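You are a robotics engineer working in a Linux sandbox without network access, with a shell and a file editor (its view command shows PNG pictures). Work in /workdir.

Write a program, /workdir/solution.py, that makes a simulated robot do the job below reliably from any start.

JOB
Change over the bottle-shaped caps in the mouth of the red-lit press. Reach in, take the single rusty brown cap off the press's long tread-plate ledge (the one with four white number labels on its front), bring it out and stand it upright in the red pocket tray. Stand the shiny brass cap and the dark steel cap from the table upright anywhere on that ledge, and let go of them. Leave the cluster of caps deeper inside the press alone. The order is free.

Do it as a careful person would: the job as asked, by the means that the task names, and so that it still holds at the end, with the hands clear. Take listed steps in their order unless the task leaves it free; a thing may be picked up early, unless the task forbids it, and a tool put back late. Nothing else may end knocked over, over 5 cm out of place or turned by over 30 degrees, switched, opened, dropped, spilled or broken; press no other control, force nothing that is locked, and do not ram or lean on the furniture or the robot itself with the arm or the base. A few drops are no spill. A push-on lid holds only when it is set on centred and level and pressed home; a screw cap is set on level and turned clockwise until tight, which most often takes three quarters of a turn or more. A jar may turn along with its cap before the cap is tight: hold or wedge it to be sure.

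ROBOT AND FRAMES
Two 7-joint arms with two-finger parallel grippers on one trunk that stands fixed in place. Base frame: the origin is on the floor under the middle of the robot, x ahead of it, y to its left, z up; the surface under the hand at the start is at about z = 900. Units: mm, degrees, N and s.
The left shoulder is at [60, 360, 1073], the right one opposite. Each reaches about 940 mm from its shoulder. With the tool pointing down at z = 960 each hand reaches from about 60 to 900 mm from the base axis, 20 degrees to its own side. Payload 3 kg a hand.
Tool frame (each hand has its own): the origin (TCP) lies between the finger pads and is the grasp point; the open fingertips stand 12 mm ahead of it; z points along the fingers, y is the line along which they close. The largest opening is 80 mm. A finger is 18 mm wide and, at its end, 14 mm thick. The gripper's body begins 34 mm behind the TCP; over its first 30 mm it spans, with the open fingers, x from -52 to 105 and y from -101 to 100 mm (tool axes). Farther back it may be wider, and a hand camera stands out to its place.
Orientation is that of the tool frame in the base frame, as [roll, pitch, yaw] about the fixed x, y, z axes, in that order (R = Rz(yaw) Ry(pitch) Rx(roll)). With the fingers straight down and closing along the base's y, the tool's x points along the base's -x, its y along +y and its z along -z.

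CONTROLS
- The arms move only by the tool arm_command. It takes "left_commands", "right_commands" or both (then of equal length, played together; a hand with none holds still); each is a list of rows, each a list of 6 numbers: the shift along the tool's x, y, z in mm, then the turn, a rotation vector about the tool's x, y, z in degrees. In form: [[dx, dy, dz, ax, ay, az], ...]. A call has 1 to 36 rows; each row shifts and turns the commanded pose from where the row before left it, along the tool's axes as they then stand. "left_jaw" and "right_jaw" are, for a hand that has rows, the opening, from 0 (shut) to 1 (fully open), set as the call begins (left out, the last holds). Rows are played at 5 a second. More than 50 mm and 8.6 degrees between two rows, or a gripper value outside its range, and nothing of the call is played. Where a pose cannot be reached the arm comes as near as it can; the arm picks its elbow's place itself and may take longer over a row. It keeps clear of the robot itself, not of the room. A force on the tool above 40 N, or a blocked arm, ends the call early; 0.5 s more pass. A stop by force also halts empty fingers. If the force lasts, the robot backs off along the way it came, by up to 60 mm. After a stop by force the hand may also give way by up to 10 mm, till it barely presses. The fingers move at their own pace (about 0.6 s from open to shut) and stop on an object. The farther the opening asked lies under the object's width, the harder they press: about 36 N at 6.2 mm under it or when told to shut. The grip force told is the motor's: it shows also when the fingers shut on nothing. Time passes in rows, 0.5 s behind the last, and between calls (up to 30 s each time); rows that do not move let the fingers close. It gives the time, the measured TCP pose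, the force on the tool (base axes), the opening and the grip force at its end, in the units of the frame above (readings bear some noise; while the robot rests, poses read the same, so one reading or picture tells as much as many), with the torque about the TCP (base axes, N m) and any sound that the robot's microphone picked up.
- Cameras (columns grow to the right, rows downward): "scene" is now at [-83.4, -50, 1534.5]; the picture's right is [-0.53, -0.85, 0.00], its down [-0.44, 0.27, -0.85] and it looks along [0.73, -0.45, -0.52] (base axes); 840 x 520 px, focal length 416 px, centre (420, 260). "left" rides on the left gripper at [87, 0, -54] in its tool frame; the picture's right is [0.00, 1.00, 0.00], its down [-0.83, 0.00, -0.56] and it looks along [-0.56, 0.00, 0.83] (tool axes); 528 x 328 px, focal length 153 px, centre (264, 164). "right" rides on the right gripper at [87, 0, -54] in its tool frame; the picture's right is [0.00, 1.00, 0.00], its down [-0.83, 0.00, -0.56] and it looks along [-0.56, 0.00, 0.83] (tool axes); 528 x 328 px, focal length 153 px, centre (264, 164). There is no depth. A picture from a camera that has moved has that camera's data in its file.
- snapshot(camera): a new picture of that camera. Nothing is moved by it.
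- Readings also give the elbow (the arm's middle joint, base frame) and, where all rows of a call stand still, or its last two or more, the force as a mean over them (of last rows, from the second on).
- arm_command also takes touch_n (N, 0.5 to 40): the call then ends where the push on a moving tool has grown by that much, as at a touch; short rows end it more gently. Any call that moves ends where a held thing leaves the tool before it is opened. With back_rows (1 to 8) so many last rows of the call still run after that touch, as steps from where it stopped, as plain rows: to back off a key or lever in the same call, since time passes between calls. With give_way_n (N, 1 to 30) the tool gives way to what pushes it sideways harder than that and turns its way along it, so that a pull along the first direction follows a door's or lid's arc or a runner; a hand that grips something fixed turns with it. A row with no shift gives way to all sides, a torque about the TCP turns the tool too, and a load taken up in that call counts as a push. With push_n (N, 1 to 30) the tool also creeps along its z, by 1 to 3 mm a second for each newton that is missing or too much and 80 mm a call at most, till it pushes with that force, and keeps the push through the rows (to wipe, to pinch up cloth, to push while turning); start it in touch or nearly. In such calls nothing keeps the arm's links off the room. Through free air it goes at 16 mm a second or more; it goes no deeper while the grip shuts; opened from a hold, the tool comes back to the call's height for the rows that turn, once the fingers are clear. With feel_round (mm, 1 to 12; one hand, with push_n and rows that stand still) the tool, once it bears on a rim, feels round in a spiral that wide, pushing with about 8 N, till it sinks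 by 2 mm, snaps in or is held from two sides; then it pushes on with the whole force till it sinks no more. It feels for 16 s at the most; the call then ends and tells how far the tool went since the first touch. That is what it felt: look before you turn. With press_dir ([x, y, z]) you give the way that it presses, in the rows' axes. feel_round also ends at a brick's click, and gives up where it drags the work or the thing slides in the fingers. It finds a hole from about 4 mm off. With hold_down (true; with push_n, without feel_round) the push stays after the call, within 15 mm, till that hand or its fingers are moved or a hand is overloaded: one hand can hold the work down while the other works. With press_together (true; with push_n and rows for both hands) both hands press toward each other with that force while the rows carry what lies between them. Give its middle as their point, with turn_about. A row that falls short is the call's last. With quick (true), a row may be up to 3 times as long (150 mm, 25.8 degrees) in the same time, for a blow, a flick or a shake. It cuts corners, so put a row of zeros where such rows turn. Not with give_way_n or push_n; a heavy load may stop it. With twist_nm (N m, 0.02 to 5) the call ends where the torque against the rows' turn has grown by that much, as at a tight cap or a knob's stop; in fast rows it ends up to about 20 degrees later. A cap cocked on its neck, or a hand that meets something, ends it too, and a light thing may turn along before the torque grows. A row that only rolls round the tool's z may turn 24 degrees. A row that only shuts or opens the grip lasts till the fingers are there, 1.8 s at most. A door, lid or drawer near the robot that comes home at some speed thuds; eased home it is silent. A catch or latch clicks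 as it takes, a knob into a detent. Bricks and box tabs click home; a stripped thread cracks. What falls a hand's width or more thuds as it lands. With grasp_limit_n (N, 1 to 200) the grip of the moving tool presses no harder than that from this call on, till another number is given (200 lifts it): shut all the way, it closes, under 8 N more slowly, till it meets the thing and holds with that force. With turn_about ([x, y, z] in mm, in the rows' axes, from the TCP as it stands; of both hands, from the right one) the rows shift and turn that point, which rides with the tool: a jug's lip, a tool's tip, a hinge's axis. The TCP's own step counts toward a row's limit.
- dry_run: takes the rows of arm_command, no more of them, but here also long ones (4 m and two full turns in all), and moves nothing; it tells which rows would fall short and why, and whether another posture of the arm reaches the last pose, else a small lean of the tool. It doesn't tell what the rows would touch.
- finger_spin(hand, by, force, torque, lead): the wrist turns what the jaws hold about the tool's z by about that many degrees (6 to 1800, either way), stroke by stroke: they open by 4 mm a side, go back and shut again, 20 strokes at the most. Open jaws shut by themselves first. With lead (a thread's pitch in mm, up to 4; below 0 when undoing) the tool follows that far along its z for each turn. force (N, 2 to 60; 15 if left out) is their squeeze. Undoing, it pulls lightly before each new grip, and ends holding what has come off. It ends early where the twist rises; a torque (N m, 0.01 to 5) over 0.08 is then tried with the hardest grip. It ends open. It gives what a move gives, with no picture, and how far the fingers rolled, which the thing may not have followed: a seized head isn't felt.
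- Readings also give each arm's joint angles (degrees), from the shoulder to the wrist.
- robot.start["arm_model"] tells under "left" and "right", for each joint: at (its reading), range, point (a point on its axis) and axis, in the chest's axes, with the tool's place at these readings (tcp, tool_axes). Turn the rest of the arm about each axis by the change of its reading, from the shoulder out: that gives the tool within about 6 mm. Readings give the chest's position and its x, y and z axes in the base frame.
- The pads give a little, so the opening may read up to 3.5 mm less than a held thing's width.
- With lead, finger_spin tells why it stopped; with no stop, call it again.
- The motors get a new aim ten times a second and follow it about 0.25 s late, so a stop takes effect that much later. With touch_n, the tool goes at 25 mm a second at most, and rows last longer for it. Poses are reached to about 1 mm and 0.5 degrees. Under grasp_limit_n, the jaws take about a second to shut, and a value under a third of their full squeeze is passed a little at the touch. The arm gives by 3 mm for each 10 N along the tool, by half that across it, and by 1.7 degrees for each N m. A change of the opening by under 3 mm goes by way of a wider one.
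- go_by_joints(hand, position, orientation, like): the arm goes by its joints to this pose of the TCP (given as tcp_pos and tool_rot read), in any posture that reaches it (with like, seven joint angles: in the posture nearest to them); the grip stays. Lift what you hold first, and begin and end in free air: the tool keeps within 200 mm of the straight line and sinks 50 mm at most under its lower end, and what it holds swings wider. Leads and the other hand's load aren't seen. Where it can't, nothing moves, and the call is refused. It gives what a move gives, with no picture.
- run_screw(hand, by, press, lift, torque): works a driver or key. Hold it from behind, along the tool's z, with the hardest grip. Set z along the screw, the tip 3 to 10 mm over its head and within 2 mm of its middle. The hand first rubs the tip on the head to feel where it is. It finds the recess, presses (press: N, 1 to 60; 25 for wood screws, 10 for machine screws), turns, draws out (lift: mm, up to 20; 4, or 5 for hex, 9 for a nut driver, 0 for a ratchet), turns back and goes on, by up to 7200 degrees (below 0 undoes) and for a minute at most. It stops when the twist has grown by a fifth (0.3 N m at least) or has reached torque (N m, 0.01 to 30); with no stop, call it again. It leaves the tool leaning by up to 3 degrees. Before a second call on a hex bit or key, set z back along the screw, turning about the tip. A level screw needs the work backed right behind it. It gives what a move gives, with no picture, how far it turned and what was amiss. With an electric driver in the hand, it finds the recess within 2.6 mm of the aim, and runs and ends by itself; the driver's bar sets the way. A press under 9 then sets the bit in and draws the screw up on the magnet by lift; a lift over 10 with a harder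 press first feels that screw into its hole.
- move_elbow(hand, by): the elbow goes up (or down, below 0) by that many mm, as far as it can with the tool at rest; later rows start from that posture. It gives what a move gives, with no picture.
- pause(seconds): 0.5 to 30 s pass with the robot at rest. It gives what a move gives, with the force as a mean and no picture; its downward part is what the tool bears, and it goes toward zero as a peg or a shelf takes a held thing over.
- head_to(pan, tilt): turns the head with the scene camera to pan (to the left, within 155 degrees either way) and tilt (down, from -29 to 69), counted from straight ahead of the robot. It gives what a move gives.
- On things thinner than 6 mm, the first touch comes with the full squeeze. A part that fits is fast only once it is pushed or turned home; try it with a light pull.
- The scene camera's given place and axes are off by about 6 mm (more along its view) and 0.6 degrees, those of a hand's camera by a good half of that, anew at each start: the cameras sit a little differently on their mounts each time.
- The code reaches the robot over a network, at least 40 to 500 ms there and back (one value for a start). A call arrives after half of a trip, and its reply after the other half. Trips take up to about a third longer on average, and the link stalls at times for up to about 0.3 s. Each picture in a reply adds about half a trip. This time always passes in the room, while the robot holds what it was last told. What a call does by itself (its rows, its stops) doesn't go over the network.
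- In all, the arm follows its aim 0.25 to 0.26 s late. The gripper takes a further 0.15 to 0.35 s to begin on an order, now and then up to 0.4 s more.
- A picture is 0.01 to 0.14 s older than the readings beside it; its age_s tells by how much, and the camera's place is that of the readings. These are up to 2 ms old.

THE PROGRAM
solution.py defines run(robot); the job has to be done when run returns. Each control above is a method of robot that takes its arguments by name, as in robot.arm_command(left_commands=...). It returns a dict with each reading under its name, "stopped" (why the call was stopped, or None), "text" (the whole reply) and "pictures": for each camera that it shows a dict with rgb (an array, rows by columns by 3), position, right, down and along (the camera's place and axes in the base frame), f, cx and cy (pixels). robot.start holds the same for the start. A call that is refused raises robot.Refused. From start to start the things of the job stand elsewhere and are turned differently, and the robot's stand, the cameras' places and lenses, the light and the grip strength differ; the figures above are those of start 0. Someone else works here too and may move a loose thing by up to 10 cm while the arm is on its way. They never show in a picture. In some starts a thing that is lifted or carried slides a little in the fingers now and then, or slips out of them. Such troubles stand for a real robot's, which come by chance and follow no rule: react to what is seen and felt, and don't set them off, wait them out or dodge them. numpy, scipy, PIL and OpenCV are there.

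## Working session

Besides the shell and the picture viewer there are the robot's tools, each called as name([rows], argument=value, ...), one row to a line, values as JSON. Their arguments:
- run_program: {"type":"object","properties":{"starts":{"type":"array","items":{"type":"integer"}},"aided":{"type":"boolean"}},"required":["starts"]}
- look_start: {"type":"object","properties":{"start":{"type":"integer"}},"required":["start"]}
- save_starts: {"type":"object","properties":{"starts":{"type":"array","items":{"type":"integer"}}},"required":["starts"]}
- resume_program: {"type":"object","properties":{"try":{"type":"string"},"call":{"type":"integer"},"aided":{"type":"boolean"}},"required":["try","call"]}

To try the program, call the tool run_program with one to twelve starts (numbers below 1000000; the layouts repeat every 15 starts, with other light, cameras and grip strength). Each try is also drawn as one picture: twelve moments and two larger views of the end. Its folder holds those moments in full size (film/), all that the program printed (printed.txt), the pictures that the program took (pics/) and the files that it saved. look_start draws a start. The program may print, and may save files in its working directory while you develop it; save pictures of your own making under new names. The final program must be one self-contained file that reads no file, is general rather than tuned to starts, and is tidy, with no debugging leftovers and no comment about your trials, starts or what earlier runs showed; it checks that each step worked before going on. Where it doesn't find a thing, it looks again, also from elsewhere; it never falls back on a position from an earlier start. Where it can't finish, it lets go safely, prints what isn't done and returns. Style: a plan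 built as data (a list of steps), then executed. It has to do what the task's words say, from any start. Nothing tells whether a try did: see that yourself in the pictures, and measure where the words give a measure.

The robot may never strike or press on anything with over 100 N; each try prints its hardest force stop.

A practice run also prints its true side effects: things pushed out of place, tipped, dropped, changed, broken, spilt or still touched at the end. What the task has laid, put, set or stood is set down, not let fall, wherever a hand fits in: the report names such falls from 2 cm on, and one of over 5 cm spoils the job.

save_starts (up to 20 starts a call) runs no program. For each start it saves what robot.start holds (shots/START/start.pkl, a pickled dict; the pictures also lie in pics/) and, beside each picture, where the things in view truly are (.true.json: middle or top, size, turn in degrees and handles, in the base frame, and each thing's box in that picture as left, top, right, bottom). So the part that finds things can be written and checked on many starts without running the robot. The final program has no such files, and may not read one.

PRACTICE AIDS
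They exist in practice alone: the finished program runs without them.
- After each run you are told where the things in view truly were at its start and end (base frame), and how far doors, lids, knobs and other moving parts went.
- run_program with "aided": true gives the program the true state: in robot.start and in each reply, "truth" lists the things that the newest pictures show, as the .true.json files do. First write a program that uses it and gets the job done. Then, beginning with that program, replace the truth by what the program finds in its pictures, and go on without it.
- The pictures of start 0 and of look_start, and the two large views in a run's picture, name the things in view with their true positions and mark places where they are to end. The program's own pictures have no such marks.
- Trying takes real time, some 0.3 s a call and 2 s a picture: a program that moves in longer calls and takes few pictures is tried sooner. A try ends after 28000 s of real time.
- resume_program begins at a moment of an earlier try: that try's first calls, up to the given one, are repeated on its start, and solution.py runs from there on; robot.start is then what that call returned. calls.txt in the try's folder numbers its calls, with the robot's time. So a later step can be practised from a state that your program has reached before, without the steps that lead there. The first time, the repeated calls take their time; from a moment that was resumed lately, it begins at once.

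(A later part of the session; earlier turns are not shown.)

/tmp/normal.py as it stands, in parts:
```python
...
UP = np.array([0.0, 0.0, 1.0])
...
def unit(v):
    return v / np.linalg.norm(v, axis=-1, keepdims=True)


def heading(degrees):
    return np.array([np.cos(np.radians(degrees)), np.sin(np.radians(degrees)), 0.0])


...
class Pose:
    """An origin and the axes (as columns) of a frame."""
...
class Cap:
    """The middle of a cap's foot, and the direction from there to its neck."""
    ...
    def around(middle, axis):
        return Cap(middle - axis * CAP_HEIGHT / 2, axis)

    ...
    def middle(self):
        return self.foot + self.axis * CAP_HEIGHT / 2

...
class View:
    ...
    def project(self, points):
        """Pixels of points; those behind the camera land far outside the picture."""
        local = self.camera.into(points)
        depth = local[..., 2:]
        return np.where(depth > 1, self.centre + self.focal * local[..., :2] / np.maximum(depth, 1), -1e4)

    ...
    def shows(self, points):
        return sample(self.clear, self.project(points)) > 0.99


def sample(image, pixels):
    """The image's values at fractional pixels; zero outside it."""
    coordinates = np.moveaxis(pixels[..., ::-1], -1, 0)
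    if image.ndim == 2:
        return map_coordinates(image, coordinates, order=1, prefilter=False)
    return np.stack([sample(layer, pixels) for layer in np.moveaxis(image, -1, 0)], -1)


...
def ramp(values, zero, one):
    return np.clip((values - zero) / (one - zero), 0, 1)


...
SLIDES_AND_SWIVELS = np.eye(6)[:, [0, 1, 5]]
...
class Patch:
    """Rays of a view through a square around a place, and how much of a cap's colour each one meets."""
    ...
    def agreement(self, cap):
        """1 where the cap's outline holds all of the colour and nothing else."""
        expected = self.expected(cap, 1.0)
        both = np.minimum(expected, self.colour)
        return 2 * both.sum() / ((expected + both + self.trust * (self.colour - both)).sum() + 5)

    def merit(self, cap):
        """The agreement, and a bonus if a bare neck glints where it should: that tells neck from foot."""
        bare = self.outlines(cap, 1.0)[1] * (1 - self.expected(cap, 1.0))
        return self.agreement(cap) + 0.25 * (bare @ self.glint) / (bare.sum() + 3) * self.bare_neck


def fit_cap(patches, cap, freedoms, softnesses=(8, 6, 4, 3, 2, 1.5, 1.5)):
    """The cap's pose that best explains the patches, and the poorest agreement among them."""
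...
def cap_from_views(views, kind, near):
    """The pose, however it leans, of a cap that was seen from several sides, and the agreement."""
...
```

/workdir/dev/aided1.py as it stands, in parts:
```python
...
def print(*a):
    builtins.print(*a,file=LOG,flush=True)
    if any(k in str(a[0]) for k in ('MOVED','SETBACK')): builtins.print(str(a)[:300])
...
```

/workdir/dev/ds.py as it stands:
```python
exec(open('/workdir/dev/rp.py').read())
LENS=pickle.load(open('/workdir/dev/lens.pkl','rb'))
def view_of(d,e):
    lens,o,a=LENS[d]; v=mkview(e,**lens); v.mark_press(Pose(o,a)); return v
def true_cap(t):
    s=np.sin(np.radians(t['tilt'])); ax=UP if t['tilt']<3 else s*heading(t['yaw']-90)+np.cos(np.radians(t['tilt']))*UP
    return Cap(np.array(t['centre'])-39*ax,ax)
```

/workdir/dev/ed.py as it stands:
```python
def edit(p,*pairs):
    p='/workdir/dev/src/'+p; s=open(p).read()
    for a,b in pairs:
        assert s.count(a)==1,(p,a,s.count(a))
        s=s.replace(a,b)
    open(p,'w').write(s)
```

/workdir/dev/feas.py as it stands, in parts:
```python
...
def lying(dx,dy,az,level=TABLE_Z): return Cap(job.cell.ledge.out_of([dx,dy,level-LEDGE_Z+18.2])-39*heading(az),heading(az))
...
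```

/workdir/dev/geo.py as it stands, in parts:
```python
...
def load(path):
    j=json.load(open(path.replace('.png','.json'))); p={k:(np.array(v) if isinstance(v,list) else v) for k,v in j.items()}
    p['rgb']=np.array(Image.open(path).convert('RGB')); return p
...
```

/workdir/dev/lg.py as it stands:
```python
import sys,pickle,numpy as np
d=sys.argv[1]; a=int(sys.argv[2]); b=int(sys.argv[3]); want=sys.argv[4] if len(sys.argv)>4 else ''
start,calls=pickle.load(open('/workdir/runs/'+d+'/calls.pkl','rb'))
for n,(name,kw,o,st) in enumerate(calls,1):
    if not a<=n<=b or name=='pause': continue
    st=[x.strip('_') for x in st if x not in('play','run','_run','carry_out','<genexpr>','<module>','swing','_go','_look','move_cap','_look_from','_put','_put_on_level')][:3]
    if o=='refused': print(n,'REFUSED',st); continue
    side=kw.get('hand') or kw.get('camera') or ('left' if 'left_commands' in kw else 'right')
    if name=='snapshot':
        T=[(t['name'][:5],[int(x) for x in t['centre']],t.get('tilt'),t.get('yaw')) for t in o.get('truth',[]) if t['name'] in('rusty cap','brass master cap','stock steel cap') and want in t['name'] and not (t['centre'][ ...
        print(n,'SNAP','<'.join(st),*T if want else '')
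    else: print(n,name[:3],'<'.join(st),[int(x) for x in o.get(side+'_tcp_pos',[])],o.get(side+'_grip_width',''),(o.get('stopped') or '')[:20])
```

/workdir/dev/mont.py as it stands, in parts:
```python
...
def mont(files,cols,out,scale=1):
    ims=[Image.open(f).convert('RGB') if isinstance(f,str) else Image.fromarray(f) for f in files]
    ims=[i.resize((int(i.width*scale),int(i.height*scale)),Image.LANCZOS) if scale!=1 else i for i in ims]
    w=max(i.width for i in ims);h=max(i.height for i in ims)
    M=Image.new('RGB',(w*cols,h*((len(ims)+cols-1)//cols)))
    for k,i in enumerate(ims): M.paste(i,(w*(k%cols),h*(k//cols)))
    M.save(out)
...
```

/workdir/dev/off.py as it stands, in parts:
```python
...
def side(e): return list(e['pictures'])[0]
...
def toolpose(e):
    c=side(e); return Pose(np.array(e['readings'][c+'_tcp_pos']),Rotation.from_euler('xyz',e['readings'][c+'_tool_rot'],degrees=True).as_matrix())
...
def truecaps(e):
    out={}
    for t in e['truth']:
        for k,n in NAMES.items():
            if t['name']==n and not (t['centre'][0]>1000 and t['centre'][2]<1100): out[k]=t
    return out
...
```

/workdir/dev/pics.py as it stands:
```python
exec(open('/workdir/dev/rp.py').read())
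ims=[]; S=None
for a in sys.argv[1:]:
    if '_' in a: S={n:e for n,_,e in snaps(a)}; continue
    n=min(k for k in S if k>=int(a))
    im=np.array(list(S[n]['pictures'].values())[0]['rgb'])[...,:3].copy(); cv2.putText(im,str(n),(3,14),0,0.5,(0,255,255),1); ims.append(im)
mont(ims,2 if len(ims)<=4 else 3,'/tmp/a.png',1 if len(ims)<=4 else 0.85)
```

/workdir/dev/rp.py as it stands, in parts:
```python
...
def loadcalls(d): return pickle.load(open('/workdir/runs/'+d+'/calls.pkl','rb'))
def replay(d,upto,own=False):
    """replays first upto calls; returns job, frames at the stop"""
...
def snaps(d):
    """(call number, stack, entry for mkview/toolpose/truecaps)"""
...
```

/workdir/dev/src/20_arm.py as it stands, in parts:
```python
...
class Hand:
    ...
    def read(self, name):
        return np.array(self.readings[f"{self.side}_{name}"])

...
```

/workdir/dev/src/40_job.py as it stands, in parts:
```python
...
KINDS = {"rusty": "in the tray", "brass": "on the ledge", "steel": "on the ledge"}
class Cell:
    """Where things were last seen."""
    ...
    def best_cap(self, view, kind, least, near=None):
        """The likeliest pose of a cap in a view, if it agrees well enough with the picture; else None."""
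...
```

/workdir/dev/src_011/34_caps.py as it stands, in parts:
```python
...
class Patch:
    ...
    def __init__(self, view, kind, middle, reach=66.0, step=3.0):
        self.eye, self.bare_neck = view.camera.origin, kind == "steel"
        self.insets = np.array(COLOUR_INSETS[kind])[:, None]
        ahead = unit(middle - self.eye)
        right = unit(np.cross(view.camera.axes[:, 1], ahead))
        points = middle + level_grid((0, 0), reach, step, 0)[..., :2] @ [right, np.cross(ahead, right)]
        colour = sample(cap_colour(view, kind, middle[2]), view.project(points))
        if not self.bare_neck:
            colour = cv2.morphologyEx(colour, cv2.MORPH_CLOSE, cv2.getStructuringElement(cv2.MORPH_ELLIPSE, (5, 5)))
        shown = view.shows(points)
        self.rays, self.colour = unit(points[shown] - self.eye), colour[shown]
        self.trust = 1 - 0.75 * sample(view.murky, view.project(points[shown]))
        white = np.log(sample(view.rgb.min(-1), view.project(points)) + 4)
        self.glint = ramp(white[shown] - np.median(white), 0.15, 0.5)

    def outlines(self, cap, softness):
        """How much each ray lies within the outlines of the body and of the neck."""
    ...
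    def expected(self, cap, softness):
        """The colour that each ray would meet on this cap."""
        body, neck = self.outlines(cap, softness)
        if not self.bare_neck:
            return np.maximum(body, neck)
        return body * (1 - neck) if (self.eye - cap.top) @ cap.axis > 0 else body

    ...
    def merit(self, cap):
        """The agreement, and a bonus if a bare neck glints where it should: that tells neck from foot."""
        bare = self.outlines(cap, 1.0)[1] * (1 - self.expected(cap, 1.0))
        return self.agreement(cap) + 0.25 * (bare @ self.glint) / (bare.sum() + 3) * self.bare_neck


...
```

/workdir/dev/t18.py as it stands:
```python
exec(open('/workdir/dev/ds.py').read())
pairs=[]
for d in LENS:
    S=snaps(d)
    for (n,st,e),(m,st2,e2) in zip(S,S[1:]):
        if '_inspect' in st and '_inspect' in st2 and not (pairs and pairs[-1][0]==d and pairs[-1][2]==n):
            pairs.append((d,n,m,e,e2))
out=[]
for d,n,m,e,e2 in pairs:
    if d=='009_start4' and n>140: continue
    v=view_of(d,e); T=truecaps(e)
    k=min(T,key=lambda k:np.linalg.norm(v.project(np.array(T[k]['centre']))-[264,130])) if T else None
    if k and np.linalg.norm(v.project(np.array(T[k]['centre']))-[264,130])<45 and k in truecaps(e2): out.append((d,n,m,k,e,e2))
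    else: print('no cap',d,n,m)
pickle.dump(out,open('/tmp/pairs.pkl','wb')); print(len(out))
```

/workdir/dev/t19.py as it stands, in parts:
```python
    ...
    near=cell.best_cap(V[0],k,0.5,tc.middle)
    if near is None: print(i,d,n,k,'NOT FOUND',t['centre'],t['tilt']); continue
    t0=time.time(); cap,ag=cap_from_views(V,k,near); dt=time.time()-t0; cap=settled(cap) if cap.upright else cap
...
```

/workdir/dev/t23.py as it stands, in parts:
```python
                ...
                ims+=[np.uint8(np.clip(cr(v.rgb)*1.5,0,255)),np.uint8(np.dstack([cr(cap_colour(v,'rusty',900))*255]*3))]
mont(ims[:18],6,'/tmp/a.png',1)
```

```bash
cd /workdir/dev; python t18.py | tail -5; cat > t25.py <<'P'
exec(open('/workdir/dev/ds.py').read())
P=pickle.load(open('/tmp/pairs.pkl','rb'))
ims=[]
for i,(d,n,m,k,e,e2) in enumerate(P):
    t=truecaps(e2)[k]; tc=true_cap(t); V=[view_of(d,e),view_of(d,e2)]
    if t['tilt']<30: continue
    lens,o,a=LENS[d]; cell=Cell(Pose(np.array([300.,-400,900]),np.eye(3)),Pose(o,a))
    near=cell.best_cap(V[0],k,0.5,tc.middle)
    if near is None: print(i,d,n,k,'NOT FOUND',t['centre'],t['tilt']); continue
    cap,ag=cap_from_views(V,k,near)
    ps=[Patch(v,k,near.middle,step=2.5) for v in V]
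    rev,_=fit_cap(ps,Cap(cap.top,-cap.axis),SLIDES_AND_SWIVELS)
    a=[p.merit(cap) for p in ps]; b=[p.merit(rev) for p in ps]
    if np.mean(a)-np.mean(b)<0.06 or d=='013_start112':
        print(i,d,n,k,'tilt',t['tilt'],'dot',round(cap.axis@tc.axis,2),'merit',np.round(a,2),'rev',np.round(b,2))
        for v in V:
            x,y=v.project(tc.middle).astype(int); im=np.uint8(np.clip(v.rgb*1.5,0,255)).copy()
            cr=cv2.resize(im[y-32:y+32,x-32:x+32],(192,192)); p=(v.project(cap.top)-[x-32,y-32])*3
            cv2.circle(cr,tuple(int(q) for q in p),3,(0,255,255),-1); cv2.putText(cr,str(i),(2,12),0,0.4,(255,255,255),1); ims.append(cr)
mont(ims[:32],8,'/tmp/a.png',1)
P
python t25.py
```

```text
no cap 010_start0 105 108
no cap 012_start8 57 60
no cap 013_start116 246 249
97
18 009_start7 61 rusty tilt 90 dot -1.0 merit [0.9 0.9] rev [0.85 0.85]
21 009_start7 133 rusty tilt 90 dot -1.0 merit [0.87 0.91] rev [0.82 0.87]
44 011_start29 91 steel tilt 90 dot -1.0 merit [0.95 0.95] rev [0.93 0.88]
45 011_start29 115 steel tilt 90 dot -1.0 merit [0.97 0.96] rev [0.97 0.91]
46 011_start29 144 steel tilt 90 dot -1.0 merit [0.93 0.94] rev [0.89 0.88]
49 011_start36 115 steel tilt 90 dot 1.0 merit [0.99 1.  ] rev [0.92 1.02]
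50 011_start36 144 steel tilt 90 dot 1.0 merit [0.95 0.97] rev [0.93 0.89]
61 011_start7 36 rusty tilt 81 dot 0.98 merit [0.93 0.91] rev [0.85 0.88]
62 011_start7 66 rusty tilt 90 dot 1.0 merit [0.89 0.88] rev [0.82 0.85]
74 013_start111 97 steel tilt 90 dot 1.0 merit [0.91 0.93] rev [0.85 0.87]
78 013_start112 118 steel tilt 90 dot 1.0 merit [0.99 0.93] rev [0.94 0.9 ]
79 013_start112 147 steel tilt 90 dot 1.0 merit [0.96 0.97] rev [0.93 0.9 ]
80 013_start112 174 steel tilt 90 dot -1.0 merit [1.01 0.9 ] rev [0.95 0.94]
81 013_start112 221 steel tilt 90 dot 1.0 merit [0.98 0.99] rev [0.91 0.95]
82 013_start112 250 steel tilt 90 dot 1.0 merit [0.89 0.95] rev [0.84 0.88]
88 013_start116 200 brass tilt 90 dot -1.0 merit [0.94 0.95] rev [0.89 0.89]
90 013_start116 269 brass tilt 76 dot -0.97 merit [0.9 0.9] rev [0.84 0.88]
```

View /tmp/a.png

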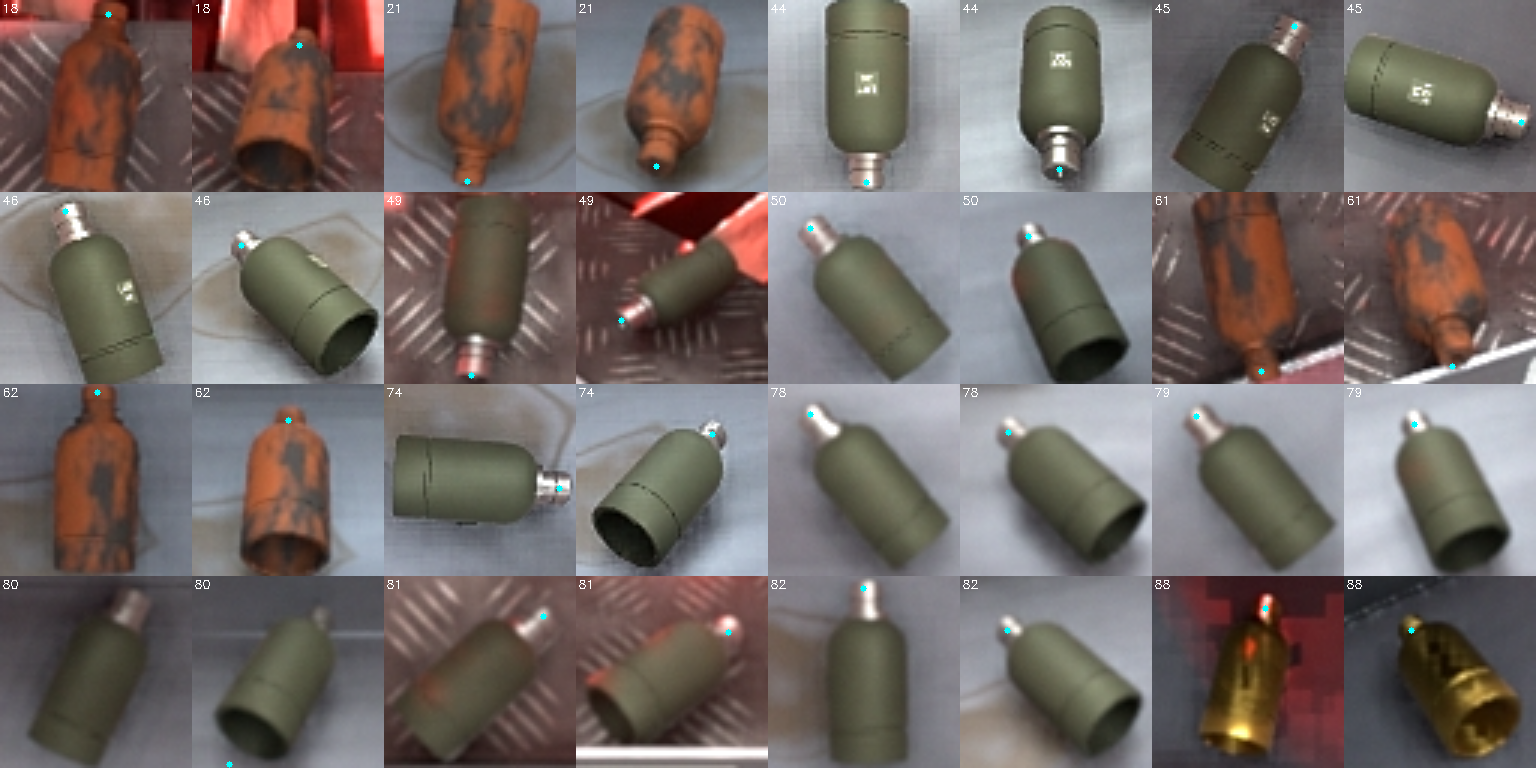

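```bash
cd /workdir/dev; cat > t26.py <<'P'
exec(open('/workdir/dev/ds.py').read())
# every close view of a lying (or tilted held) cap, with its true direction
out=[]
for d in LENS:
    if d=='009_start4': continue
    for n,st,e in snaps(d):
        if side(e)=='scene' or 'calibrate_camera' in st: continue
        lens,o,a=LENS[d]
        if side(e)!=('left' if o[1]>300 else 'right'): continue
        for k,t in truecaps(e).items():
            tool=toolpose(e); held=np.linalg.norm(tool.origin-t['centre'])<45 and e['readings'][side(e)+'_grip_width']<45
            if t['tilt']<60 or t['tilt']>120: continue
            v=view_of(d,e); c=true_cap(t)
            if np.linalg.norm(v.camera.origin-c.middle)>300 or not (held or v.shows([c.middle])[0]): continue
            p=Patch(v,k,c.middle,step=2.5)
            s=np.sin(np.radians(t['tilt'])); cands=[Cap.around(c.middle,sg*s*heading(t['yaw']-90)+np.cos(np.radians(t['tilt']))*UP) for sg in(1,-1)]
            ag=[p.agreement(x) for x in cands]
            if max(ag)<0.6 or abs(ag[0]-ag[1])<0.05: print('unclear',d,n,k,np.round(ag,2),held,st[1:3]); continue
            c=cands[int(np.argmax(ag))]
            out.append((d,n,k,'held' if held else 'pick' if '_pick' in st else 'inspect' if '_inspect' in st else 'other',e,c.foot,c.axis))
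pickle.dump(out,open('/tmp/lying.pkl','wb')); 
import collections; print(collections.Counter((k,w) for d,n,k,w,*_ in out))
P
python t26.py
```

```text
unclear 008_start7 159 steel [0.57 0.42] True ['_check_hold', '_pick']
unclear 013_start116 260 brass [0.62 0.65] True ['_check_hold', '_pick']
Counter({('steel', 'inspect'): 78, ('steel', 'pick'): 32, ('steel', 'held'): 30, ('brass', 'inspect'): 26, ('rusty', 'inspect'): 14, ('brass', 'pick'): 13, ('brass', 'held'): 11, ('steel', 'other'): 9, ('rusty', 'pick'): 7, ('rusty', 'held'): 7, ('rusty', 'other'): 4, ('brass', 'other'): 2})
```

```bash
cd /workdir/dev; cat > t27.py <<'P'
exec(open('/workdir/dev/ds.py').read())
L=pickle.load(open('/tmp/lying.pkl','rb'))
R=[]
for d,n,k,w,e,foot,axis in L:
    v=view_of(d,e); c=Cap(foot,axis); p=Patch(v,k,c.middle,step=2.5)
    if w=='held':
        tool=toolpose(e); fr=np.c_[np.r_[axis,0,0,0],np.r_[np.cross(tool.axes[:,1],axis),0,0,0]][:,:1]
    else: fr=SLIDES_AND_SWIVELS
    a,_=fit_cap([p],c,fr); b,_=fit_cap([p],Cap(c.foot+(62 if k=='steel' else 68)*c.axis,-c.axis),fr)
    R.append((d,n,k,w,e,(a.foot,a.axis),(b.foot,b.axis)))
pickle.dump(R,open('/tmp/lyfit.pkl','wb'))
P
python t27.py; cat > t28.py <<'P'
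exec(open('/workdir/dev/ds.py').read())
R=pickle.load(open('/tmp/lyfit.pkl','rb'))
def neck_contrast(v,cap):
    """how unlike its flanks the place of the neck looks"""
    across=unit(np.cross(cap.axis,cap.middle-v.camera.origin))
    pts=cap.foot+np.arange(66,77,2.0)[:,None,None]*cap.axis+np.array([-13,-11,-4,-2,0,2,4,11,13])[None,:,None]*across
    ok=v.shows(pts).all(1)
    if ok.sum()<2: return np.nan
    col=np.log(sample(v.rgb,v.project(pts[ok]))+4)
    mid=col[:,2:7]; l=col[:,:2].mean(1)[:,None]; r=col[:,7:].mean(1)[:,None]
    return np.minimum(np.abs(mid-l).max(-1),np.abs(mid-r).max(-1)).mean()
rows=[]
for d,n,k,w,e,a,b in R:
    v=view_of(d,e); a,b=Cap(*a),Cap(*b); p=Patch(v,k,a.middle,step=2.5)
    rows.append((d,n,k,w,p.agreement(a)-p.agreement(b),p.merit(a)-p.merit(b),neck_contrast(v,a),neck_contrast(v,b),p.agreement(a),a.axis@unit(v.camera.origin-a.middle)))
for k in KINDS:
  for w in('inspect','pick','held'):
    X=np.array([r[4:] for r in rows if r[2]==k and r[3]==w])
    print(k,w,len(X),'dAgree min/10%/med',np.percentile(X[:,0],[0,10,50]).round(3),'dMerit',np.percentile(X[:,1],[0,10,50]).round(3),'neck',np.nanpercentile(X[:,2],[0,10,50]),'foot',np.nanpercentile(X[:,3],[50,90,100]),'nan',np.isnan(X[:,2:4]).sum(0))
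for r in rows:
    if r[2]=='steel' and (r[4]<0.005 or r[6]<r[7]+0.08): print(r[:4],np.round(r[4:],2))
P
python t28.py
```

```text
rusty inspect 14 dAgree min/10%/med [0.02 0.04 0.05] dMerit [0.02 0.04 0.05] neck [0.16 0.28 0.55] foot [0.21 0.34 0.36] nan [0 0]
rusty pick 7 dAgree min/10%/med [0.02 0.03 0.05] dMerit [0.02 0.03 0.05] neck [0.42 0.44 0.54] foot [0.21 0.25 0.29] nan [0 0]
rusty held 7 dAgree min/10%/med [0.   0.   0.01] dMerit [0.   0.   0.01] neck [0.45 0.49 0.69] foot [0.12 0.27 0.31] nan [0 0]
brass inspect 26 dAgree min/10%/med [0.02 0.05 0.07] dMerit [0.02 0.05 0.07] neck [0.61 0.73 0.84] foot [0.23 0.73 1.  ] nan [0 0]
brass pick 13 dAgree min/10%/med [0.05 0.06 0.06] dMerit [0.05 0.06 0.06] neck [0.59 0.73 0.86] foot [0.37 0.72 0.76] nan [1 0]
brass held 11 dAgree min/10%/med [-0.03 -0.    0.07] dMerit [-0.03 -0.    0.07] neck [0.8  0.8  0.92] foot [0.21 0.34 0.48] nan [1 0]
steel inspect 78 dAgree min/10%/med [-0.02 -0.01  0.01] dMerit [-0.07  0.02  0.07] neck [0.11 0.29 0.46] foot [0.07 0.21 0.42] nan [0 0]
steel pick 32 dAgree min/10%/med [-0.02 -0.01  0.  ] dMerit [0.01 0.03 0.05] neck [0.12 0.38 0.5 ] foot [0.12 0.23 0.28] nan [0 0]
steel held 30 dAgree min/10%/med [-0.01 -0.    0.02] dMerit [-0.12 -0.06  0.06] neck [0.08 0.13 0.4 ] foot [0.17 0.53 0.97] nan [6 0]
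('008_start7', 96, 'steel', 'inspect') [-0.    0.08  0.66  0.17  0.94 -0.05]
('008_start7', 100, 'steel', 'inspect') [-0.    0.11  0.65  0.14  0.92 -0.29]
('008_start7', 104, 'steel', 'pick') [ 0.    0.07  0.37  0.06  0.94 -0.39]
('008_start7', 120, 'steel', 'other') [ 0.    0.08  0.4   0.09  0.93 -0.4 ]
('008_start7', 127, 'steel', 'inspect') [-0.01  0.01  0.34  0.17  0.73  0.69]
('008_start7', 130, 'steel', 'pick') [-0.02  0.07  0.52  0.1   0.81  0.43]
('008_start7', 148, 'steel', 'inspect') [-0.01  0.06  0.47  0.03  0.92 -0.27]
('008_start7', 152, 'steel', 'pick') [-0.    0.01  0.44  0.12  0.75  0.7 ]
('008_start7', 169, 'steel', 'inspect') [-0.    0.08  0.55  0.02  0.93 -0.09]
('008_start7', 173, 'steel', 'inspect') [-0.    0.03  0.5   0.15  0.93  0.67]
('008_start7', 195, 'steel', 'inspect') [0.   0.02 0.41 0.15 0.92 0.7 ]
('010_start4', 93, 'steel', 'inspect') [ 0.    0.05  0.31  0.03  0.95 -0.13]
('010_start4', 100, 'steel', 'pick') [-0.    0.03  0.48  0.23  0.94  0.59]
('010_start4', 118, 'steel', 'inspect') [-0.    0.05  0.38  0.02  0.94 -0.08]
('010_start4', 147, 'steel', 'inspect') [-0.02  0.09  0.35  0.17  0.93  0.34]
('010_start4', 214, 'steel', 'other') [-0.01  0.11  0.62  0.17  0.93  0.57]
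('011_start29', 70, 'steel', 'inspect') [-0.01  0.03  0.77  0.31  0.87  0.63]
('011_start29', 73, 'steel', 'pick') [-0.02  0.03  0.38  0.23  0.84 -0.13]
('011_start29', 81, 'steel', 'held') [-0.01 -0.01  0.32  0.03  0.91 -0.53]
('011_start29', 94, 'steel', 'inspect') [-0.01  0.02  0.42  0.27  0.92  0.65]
('011_start29', 97, 'steel', 'pick') [-0.01  0.01  0.38  0.21  0.92  0.41]
('011_start29', 115, 'steel', 'inspect') [-0.    0.    0.41  0.04  0.93 -0.08]
('011_start29', 124, 'steel', 'pick') [-0.    0.03  0.39  0.03  0.92 -0.07]
('011_start29', 132, 'steel', 'held') [0.03 0.01 0.39 0.46 0.92 0.29]
('011_start29', 135, 'steel', 'held') [0.03 0.06 0.3  0.56 0.9  0.26]
('011_start29', 141, 'steel', 'other') [-0.01  0.04  0.56  0.05  0.88 -0.1 ]
('011_start29', 144, 'steel', 'inspect') [-0.01  0.04  0.51  0.07  0.88 -0.09]
('011_start36', 73, 'steel', 'inspect') [-0.    0.07  0.52  0.05  0.93 -0.09]
('011_start36', 77, 'steel', 'inspect') [-0.    0.09  0.66  0.07  0.93  0.33]
('011_start36', 89, 'steel', 'held') [ 0.12  0.08  0.08  0.1   0.86 -0.94]
('011_start36', 111, 'steel', 'other') [-0.    0.06  0.44  0.49  0.92  0.33]
('011_start36', 115, 'steel', 'inspect') [-0.    0.07  0.59  0.25  0.92  0.33]
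('011_start36', 119, 'steel', 'inspect') [ 0.   -0.07  0.65  0.2   0.9   0.45]
('011_start36', 131, 'steel', 'held') [-0.01 -0.01  0.61  0.07  0.91 -0.24]
('011_start36', 135, 'steel', 'held') [-0.01 -0.02  0.86  0.01  0.93 -0.24]
('011_start36', 144, 'steel', 'inspect') [ 0.    0.02  0.27  0.06  0.94 -0.05]
('011_start36', 174, 'steel', 'inspect') [ 0.    0.05  0.32  0.02  0.93 -0.07]
('011_start36', 181, 'steel', 'pick') [-0.    0.05  0.39  0.03  0.94 -0.2 ]
('011_start36', 189, 'steel', 'held') [ 0.   -0.09  0.15  0.03  0.93 -0.57]
('011_start36', 204, 'steel', 'inspect') [-0.01  0.06  0.3   0.18  0.9  -0.1 ]
('011_start36', 208, 'steel', 'inspect') [ 0.04  0.04  0.12  0.42  0.89 -0.66]
('011_start36', 212, 'steel', 'pick') [-0.01  0.08  0.38  0.17  0.9  -0.1 ]
('011_start36', 238, 'steel', 'inspect') [0.   0.09 0.46 0.02 0.94 0.02]
('011_start36', 276, 'steel', 'inspect') [0.   0.09 0.48 0.01 0.93 0.02]
('011_start36', 290, 'steel', 'inspect') [0.   0.1  0.53 0.02 0.94 0.  ]
('011_start36', 304, 'steel', 'inspect') [0.   0.09 0.53 0.02 0.93 0.01]
('011_start36', 342, 'steel', 'inspect') [ 0.    0.08  0.73  0.03  0.94 -0.03]
('011_start36', 348, 'steel', 'inspect') [-0.    0.08  0.49  0.02  0.93 -0.05]
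('011_start7', 181, 'steel', 'inspect') [-0.02  0.03  0.48  0.09  0.93  0.59]
('011_start7', 184, 'steel', 'pick') [-0.01  0.08  0.63  0.08  0.93  0.43]
('011_start7', 212, 'steel', 'pick') [-0.02  0.07  0.47  0.09  0.92  0.45]
('011_start7', 237, 'steel', 'inspect') [-0.01  0.03  0.32  0.13  0.93  0.57]
('011_start7', 244, 'steel', 'inspect') [0.   0.19 0.43 0.39 0.93 0.23]
('011_start7', 258, 'steel', 'held') [ 0.    0.    0.28  0.05  0.9  -0.03]
('013_start111', 97, 'steel', 'inspect') [-0.01  0.03  0.34  0.04  0.85 -0.1 ]
('013_start111', 107, 'steel', 'pick') [-0.    0.06  0.56  0.12  0.78  0.32]
('013_start111', 115, 'steel', 'held') [ 0.   -0.01  0.29  0.14  0.85 -0.05]
('013_start112', 118, 'steel', 'inspect') [ 0.    0.05  0.35  0.1   0.94 -0.07]
('013_start112', 126, 'steel', 'pick') [ 0.    0.06  0.33  0.04  0.94 -0.41]
('013_start112', 134, 'steel', 'held') [ 0.02 -0.01  0.12  0.06  0.9  -0.77]
('013_start112', 154, 'steel', 'pick') [-0.    0.01  0.47  0.14  0.93  0.34]
('013_start112', 162, 'steel', 'held') [ 0.   -0.09  0.37  0.07  0.92 -0.06]
('013_start112', 174, 'steel', 'inspect') [-0.   -0.07  0.51  0.02  0.94 -0.06]
('013_start112', 177, 'steel', 'inspect') [ 0.03 -0.04  0.11  0.05  0.94 -0.61]
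('013_start112', 181, 'steel', 'pick') [-0.    0.04  0.38  0.13  0.93 -0.4 ]
('013_start112', 189, 'steel', 'held') [-0.   -0.01  0.49  0.14  0.91 -0.07]
('013_start112', 218, 'steel', 'other') [ 0.01  0.04  0.35  0.33  0.93 -0.45]
('013_start112', 221, 'steel', 'inspect') [ 0.    0.07  0.47  0.27  0.9  -0.04]
('013_start112', 225, 'steel', 'inspect') [ 0.02  0.06  0.27  0.21  0.92 -0.48]
('013_start112', 229, 'steel', 'pick') [-0.    0.09  0.65  0.2   0.9  -0.05]
('013_start112', 237, 'steel', 'held') [0.02 0.03 0.66 0.64 0.93 0.32]
('013_start112', 247, 'steel', 'other') [-0.    0.05  0.45  0.05  0.83 -0.08]
('013_start112', 250, 'steel', 'inspect') [-0.    0.05  0.43  0.06  0.84 -0.08]
('013_start116', 71, 'steel', 'inspect') [-0.01  0.03  0.42  0.17  0.95  0.42]
('013_start116', 75, 'steel', 'pick') [0.   0.04 0.54 0.15 0.94 0.66]
('013_start116', 134, 'steel', 'pick') [-0.02  0.03  0.46  0.17  0.93  0.49]
('013_start116', 154, 'steel', 'inspect') [-0.    0.08  0.41  0.12  0.94  0.33]
```

```bash
cd /workdir/dev; python - <<'P'
exec(open('/workdir/dev/ed.py').read())
edit('34_caps.py',
("""        self.eye, self.bare_neck = view.camera.origin, kind == "steel"
""","""        self.view, self.eye, self.bare_neck = view, view.camera.origin, kind == "steel"
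"""),
("""        white = np.log(sample(view.rgb.min(-1), view.project(points)) + 4)
        self.glint = ramp(white[shown] - np.median(white), 0.15, 0.5)
""",""),
('''        """The agreement, and a bonus if a bare neck glints where it should: that tells neck from foot."""
        bare = self.outlines(cap, 1.0)[1] * (1 - self.expected(cap, 1.0))
        return self.agreement(cap) + 0.25 * (bare @ self.glint) / (bare.sum() + 3) * self.bare_neck
''','''        """The agreement, and a bonus if a bare neck stands out from what is beside it: that tells neck from foot."""
        across = np.outer((-4, -2, 0, 2, 4, -12, 12), unit(np.cross(cap.axis, cap.middle - self.eye)))
        points = cap.foot + np.outer(range(66, 77, 2), cap.axis)[:, None] + across
        colours = np.log(sample(self.view.rgb, self.view.project(points)) + 4)
        contrast = np.abs(colours[:, :5, None] - colours[:, None, 5:]).max(-1).min(-1).mean(-1)
        in_sight = self.view.shows(points).all(1) * np.sqrt(1 - (cap.axis @ unit(cap.middle - self.eye)) ** 2)
        return self.agreement(cap) + 0.3 * np.mean(np.minimum(contrast, 0.6) * in_sight) * self.bare_neck
'''))
P
cat > t25.py <<'P'
exec(open('/workdir/dev/ds.py').read())
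P=pickle.load(open('/tmp/pairs.pkl','rb'))
M=[]
for i,(d,n,m,k,e,e2) in enumerate(P):
    t=truecaps(e2)[k]; tc=true_cap(t); V=[view_of(d,e),view_of(d,e2)]
    if k!='steel': continue
    lens,o,a=LENS[d]; cell=Cell(Pose(np.array([300.,-400,900]),np.eye(3)),Pose(o,a))
    near=cell.best_cap(V[0],k,0.5,tc.middle)
    if near is None: print(i,d,n,k,'NOT FOUND',t['centre'],t['tilt']); continue
    cap,ag=cap_from_views(V,k,near); err=np.linalg.norm(cap.middle-tc.middle); inc=abs(np.degrees(np.arcsin(abs(cap.axis[2])))-abs(90-t['tilt']))
    ps=[Patch(v,k,near.middle,step=2.5) for v in V]
    rev,_=fit_cap(ps,Cap(cap.foot+62*cap.axis,-cap.axis),SLIDES_AND_SWIVELS)
    a=[p.merit(cap) for p in ps]; b=[p.merit(rev) for p in ps]
    if t['tilt']>30: M.append(np.mean(a)-np.mean(b))
    if (t['tilt']>30 and M[-1]<0.05) or err>4 or inc>5: print(i,d,n,k,'tilt',t['tilt'],'err',err.round(1),'inc',round(inc),'merit',np.round(a,2),'rev',np.round(b,2))
print(np.sort(M).round(2))
P
python t25.py
```

```text
52 011_start36 204 steel tilt 90 err 6.7 inc 8 merit [1.02 1.03] rev [0.95 0.91]
68 011_start7 237 steel tilt 90 err 1.2 inc 0 merit [1.01 1.06] rev [0.95 1.04]
81 013_start112 221 steel tilt 90 err 2.0 inc 0 merit [1.06 0.99] rev [0.97 0.98]
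[0.04 0.05 0.06 0.08 0.08 0.08 0.08 0.08 0.08 0.08 0.08 0.09 0.09 0.09 0.09 0.1  0.1  0.1  0.11 0.11 0.11 0.11 0.12 0.12 0.12 0.13 0.14 0.14 0.14 0.14 0.15 0.15 0.16 0.17 0.17 0.17 0.17 0.17 0.17]
```

```bash
cd /workdir/dev; python lg.py 013_start113 18 48 rusty; python - <<'P'
exec(open('/workdir/dev/rp.py').read())
start,calls=loadcalls('013_start116'); last=None
for n,(name,kw,o,st) in enumerate(calls,1):
    if o=='refused': continue
    for t in o.get('truth',[]):
        if 'sponge' in t['name'] and t['centre']!=last: print(n,t['centre'],t.get('yaw')); last=t['centre']
P
```

```text
19 SNAP measure_ledge ('rusty', [917, -368, 1205], 0, -128.0)
20 arm glide<recover [704, -320, 1315] 80.2 
21 arm set_jaw<recover [704, -320, 1315] 80.2 
22 go_ inspect<locate [877, -480, 1284] 80.2 
24 SNAP inspect<locate ('rusty', [917, -368, 1205], 0, -128.0)
25 go_ search<locate [780, -378, 1321] 80.2 
27 SNAP search<locate ('rusty', [917, -368, 1205], 0, -128.0)
28 go_ inspect<search<locate [819, -368, 1304] 80.2 
30 SNAP inspect<search<locate ('rusty', [917, -368, 1205], 0, -128.0)
31 go_ inspect<search<locate [789, -321, 1320] 80.2 
32 go_ inspect<search<locate [790, -320, 1240] 80.2 
34 SNAP inspect<search<locate ('rusty', [917, -368, 1205], 0, -128.0)
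35 go_ pick [790, -320, 1321] 80.2 
36 go_ pick [846, -367, 1291] 80.2 
38 SNAP pick ('rusty', [917, -368, 1205], 0, -128.0)
39 arm glide<close_on_standing<pick [916, -367, 1210] 80.2 
41 SNAP close_on_standing<pick ('rusty', [917, -368, 1205], 0, -128.0)
42 arm glide<close_on_standing<pick [917, -367, 1211] 80.2 
43 arm set_jaw<grip<close_on_standing [917, -367, 1211] 36.9 
44 arm glide<pick [918, -367, 1252] 36.9 
45 arm glide<pick [845, -367, 1322] 36.9 
47 SNAP check_hold<pick ('rusty', [845, -367, 1316], 0, -129.0)
48 go_ hover<put_in_tray [583, -422, 1298] 36.9 
3 [462.0, -60.0, 916.0] None
261 [446.0, -62.0, 917.0] None
280 [446.0, -64.0, 916.0] None
281 [445.0, -64.0, 916.0] None
```

```bash
cd /workdir/dev; python - <<'P'
exec(open('/workdir/dev/rp.py').read())
job,fr=replay('013_start113',19,own=True)
for k,c in job.cell.caps.items(): print(k,c.middle.round(),c.axis.round(2))
print(job.cell.ledge.origin)
P
python pics.py 013_start113 19 24 27 30
```

```text
stand the rusty cap in the tray: the arm finds no way there
brass [ 291. -161.  939.] [0. 0. 1.]
steel [323. 129. 918.] [-0.18 -0.98  0.  ]
rusty [ 987. -520. 1205.] [0. 0. 1.]
[ 903.76  -49.15 1166.  ]
```

View /tmp/a.png

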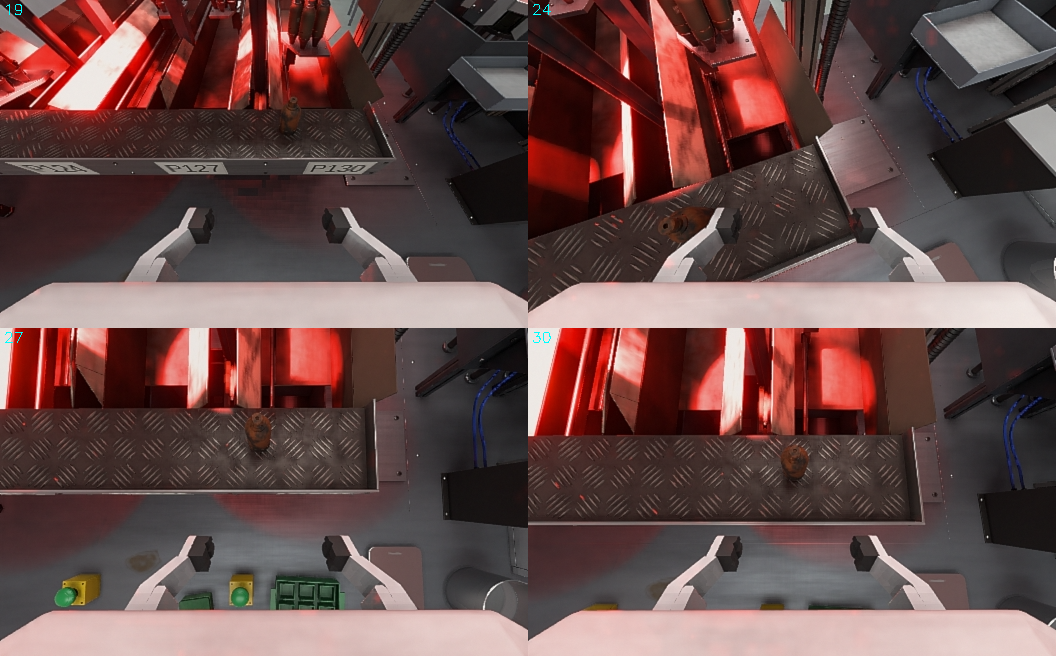

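```bash
cd /workdir/runs; cat 01*/printed.txt | sed 's/^[^:]*: //' | grep -v '^cpu\|^All three' | sort | uniq -c | sort -rn; grep -l "did not come to rest\|does not go into" 0*/printed.txt
```

```text
     36 the fingers are empty
      9 the cap slid down to its neck, and was set back
      8 the arm finds no way there
      5 the cap is not where it was
      5 the cap did not come to rest where it should
      1 the steel cap is not known to stand on the ledge
      1 the fingers did not close on the cap's body
      1 the cap slid in the fingers
      1 it is nowhere to be seen
009_start14/printed.txt
009_start9/printed.txt
011_start36/printed.txt
013_start112/printed.txt
```

```bash
cd /workdir/runs; cat 009_start14/printed.txt 009_start9/printed.txt 011_start36/printed.txt; grep -c "no way" 01*/printed.txt | grep -v ':0'; cd ../dev; python lg.py 009_start9 1 400 | grep -A3 -B6 "creep" | grep -B8 -A2 "glide<put_on" | head -60
```

```text
stand the steel cap on the ledge: the fingers are empty
stand the steel cap on the ledge: the arm finds no way there
stand the steel cap on the ledge: the arm finds no way there
stand the steel cap on the ledge: the arm finds no way there
stand the steel cap on the ledge: the arm finds no way there
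stand the steel cap on the ledge: the arm finds no way there
stand the steel cap on the ledge: the arm finds no way there
stand the steel cap on the ledge: the arm finds no way there
stand the steel cap on the ledge: the arm finds no way there
stand the steel cap on the ledge: the arm finds no way there
stand the steel cap on the ledge: the arm finds no way there
stand the steel cap on the ledge: the arm finds no way there
stand the brass cap on the ledge: the cap did not come to rest where it should
stand the brass cap on the ledge: the cap did not come to rest where it should
stand the brass cap on the ledge: the cap slid in the fingers
stand the brass cap on the ledge: the cap slid in the fingers
check that the steel cap stands on the ledge: the arm finds no way there
check that the steel cap stands on the ledge: the arm finds no way there
check that the steel cap stands on the ledge: the arm finds no way there
check that the steel cap stands on the ledge: the arm finds no way there
check that the steel cap stands on the ledge: the arm finds no way there
check that the steel cap stands on the ledge: the arm finds no way there
check that the steel cap stands on the ledge: the arm finds no way there
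check that the steel cap stands on the ledge: the arm finds no way there
check that the steel cap stands on the ledge: the arm finds no way there
check that the steel cap stands on the ledge: the fingers are empty
check that the rusty cap stands in the tray: the cap is not where it was
Not done: stand the steel cap on the ledge
cpu 88 clock 494.7
stand the brass cap on the ledge: the cap did not come to rest where it should
stand the brass cap on the ledge: the cap did not come to rest where it should
stand the brass cap on the ledge: the cap did not come to rest where it should
stand the brass cap on the ledge: the cap did not come to rest where it should
stand the brass cap on the ledge: the cap did not come to rest where it should
stand the brass cap on the ledge: the fingers are empty
All three caps are in place.
cpu 34 clock 292.3
stand the steel cap on the ledge: the fingers are empty
stand the steel cap on the ledge: the cap did not come to rest where it should
stand the steel cap on the ledge: the cap did not come to rest where it should
stand the steel cap on the ledge: the cap is not where it was
stand the steel cap on the ledge: the fingers are empty
stand the steel cap on the ledge: the cap is not where it was
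stand the steel cap on the ledge: the fingers are empty
stand the steel cap on the ledge: the arm finds no way there
check the steel cap: the arm finds no way there
check the steel cap: the arm finds no way there
check the steel cap: the arm finds no way there
check the rusty cap: the cap is not where it was
check the steel cap: the arm finds no way there
check the steel cap: the arm finds no way there
check the steel cap: the arm finds no way there
Not done: the steel cap is not known to stand on the ledge
cpu 96 clock 774.0
011_start36/printed.txt:7
013_start113/printed.txt:1
--
91 arm glide<pick [405, -196, 1055] 14.5 
93 SNAP check_hold<pick
94 go_ hover<put_on_ledge [539, -174, 1219] 14.5 
95 go_ hover<put_on_ledge [776, -221, 1333] 14.5 
97 SNAP check_hold<hover<put_on_ledge
98 arm glide<hover<put_on_ledge [839, -210, 1258] 14.5 
99 arm creep<touch_down<put_on_ledge [839, -210, 1252] 14.5 stopped in row 5 (ri
100 arm glide<put_on_ledge [838, -211, 1258] 14.5 
101 go_ hover<put_on_ledge [776, -221, 1333] 14.5 
103 SNAP check_hold<hover<put_on_ledge
104 arm glide<hover<put_on_ledge [836, -209, 1256] 14.5 
105 arm creep<touch_down<put_on_ledge [838, -210, 1252] 14.5 stopped in row 6 (ri
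106 arm glide<put_on_ledge [836, -209, 1256] 14.5 
107 go_ hover<put_on_ledge [776, -221, 1332] 14.5 
109 SNAP check_hold<hover<put_on_ledge
110 arm glide<hover<put_on_ledge [838, -209, 1256] 14.5 
111 arm creep<touch_down<put_on_ledge [838, -211, 1252] 14.5 stopped in row 5 (ri
112 arm glide<put_on_ledge [838, -210, 1257] 14.5 
113 go_ hover<put_on_ledge [777, -221, 1332] 14.5 
115 SNAP check_hold<hover<put_on_ledge
116 arm glide<hover<put_on_ledge [837, -211, 1258] 14.5 
117 arm creep<touch_down<put_on_ledge [838, -211, 1252] 14.5 stopped in row 6 (ri
118 arm glide<put_on_ledge [837, -211, 1258] 14.5 
119 go_ hover<put_on_ledge [777, -220, 1332] 14.5 
121 SNAP check_hold<hover<put_on_ledge
122 arm glide<hover<put_on_ledge [836, -212, 1258] 13.8 
123 arm creep<touch_down<put_on_ledge [837, -212, 1255] 13.9 stopped in row 4 (ri
124 arm glide<put_on_ledge [837, -212, 1257] 13.9 
125 go_ hover<put_on_ledge [775, -222, 1335] 0.1 stopped (right hand)
126 arm set_jaw<recover [775, -222, 1336] 79.9 
```

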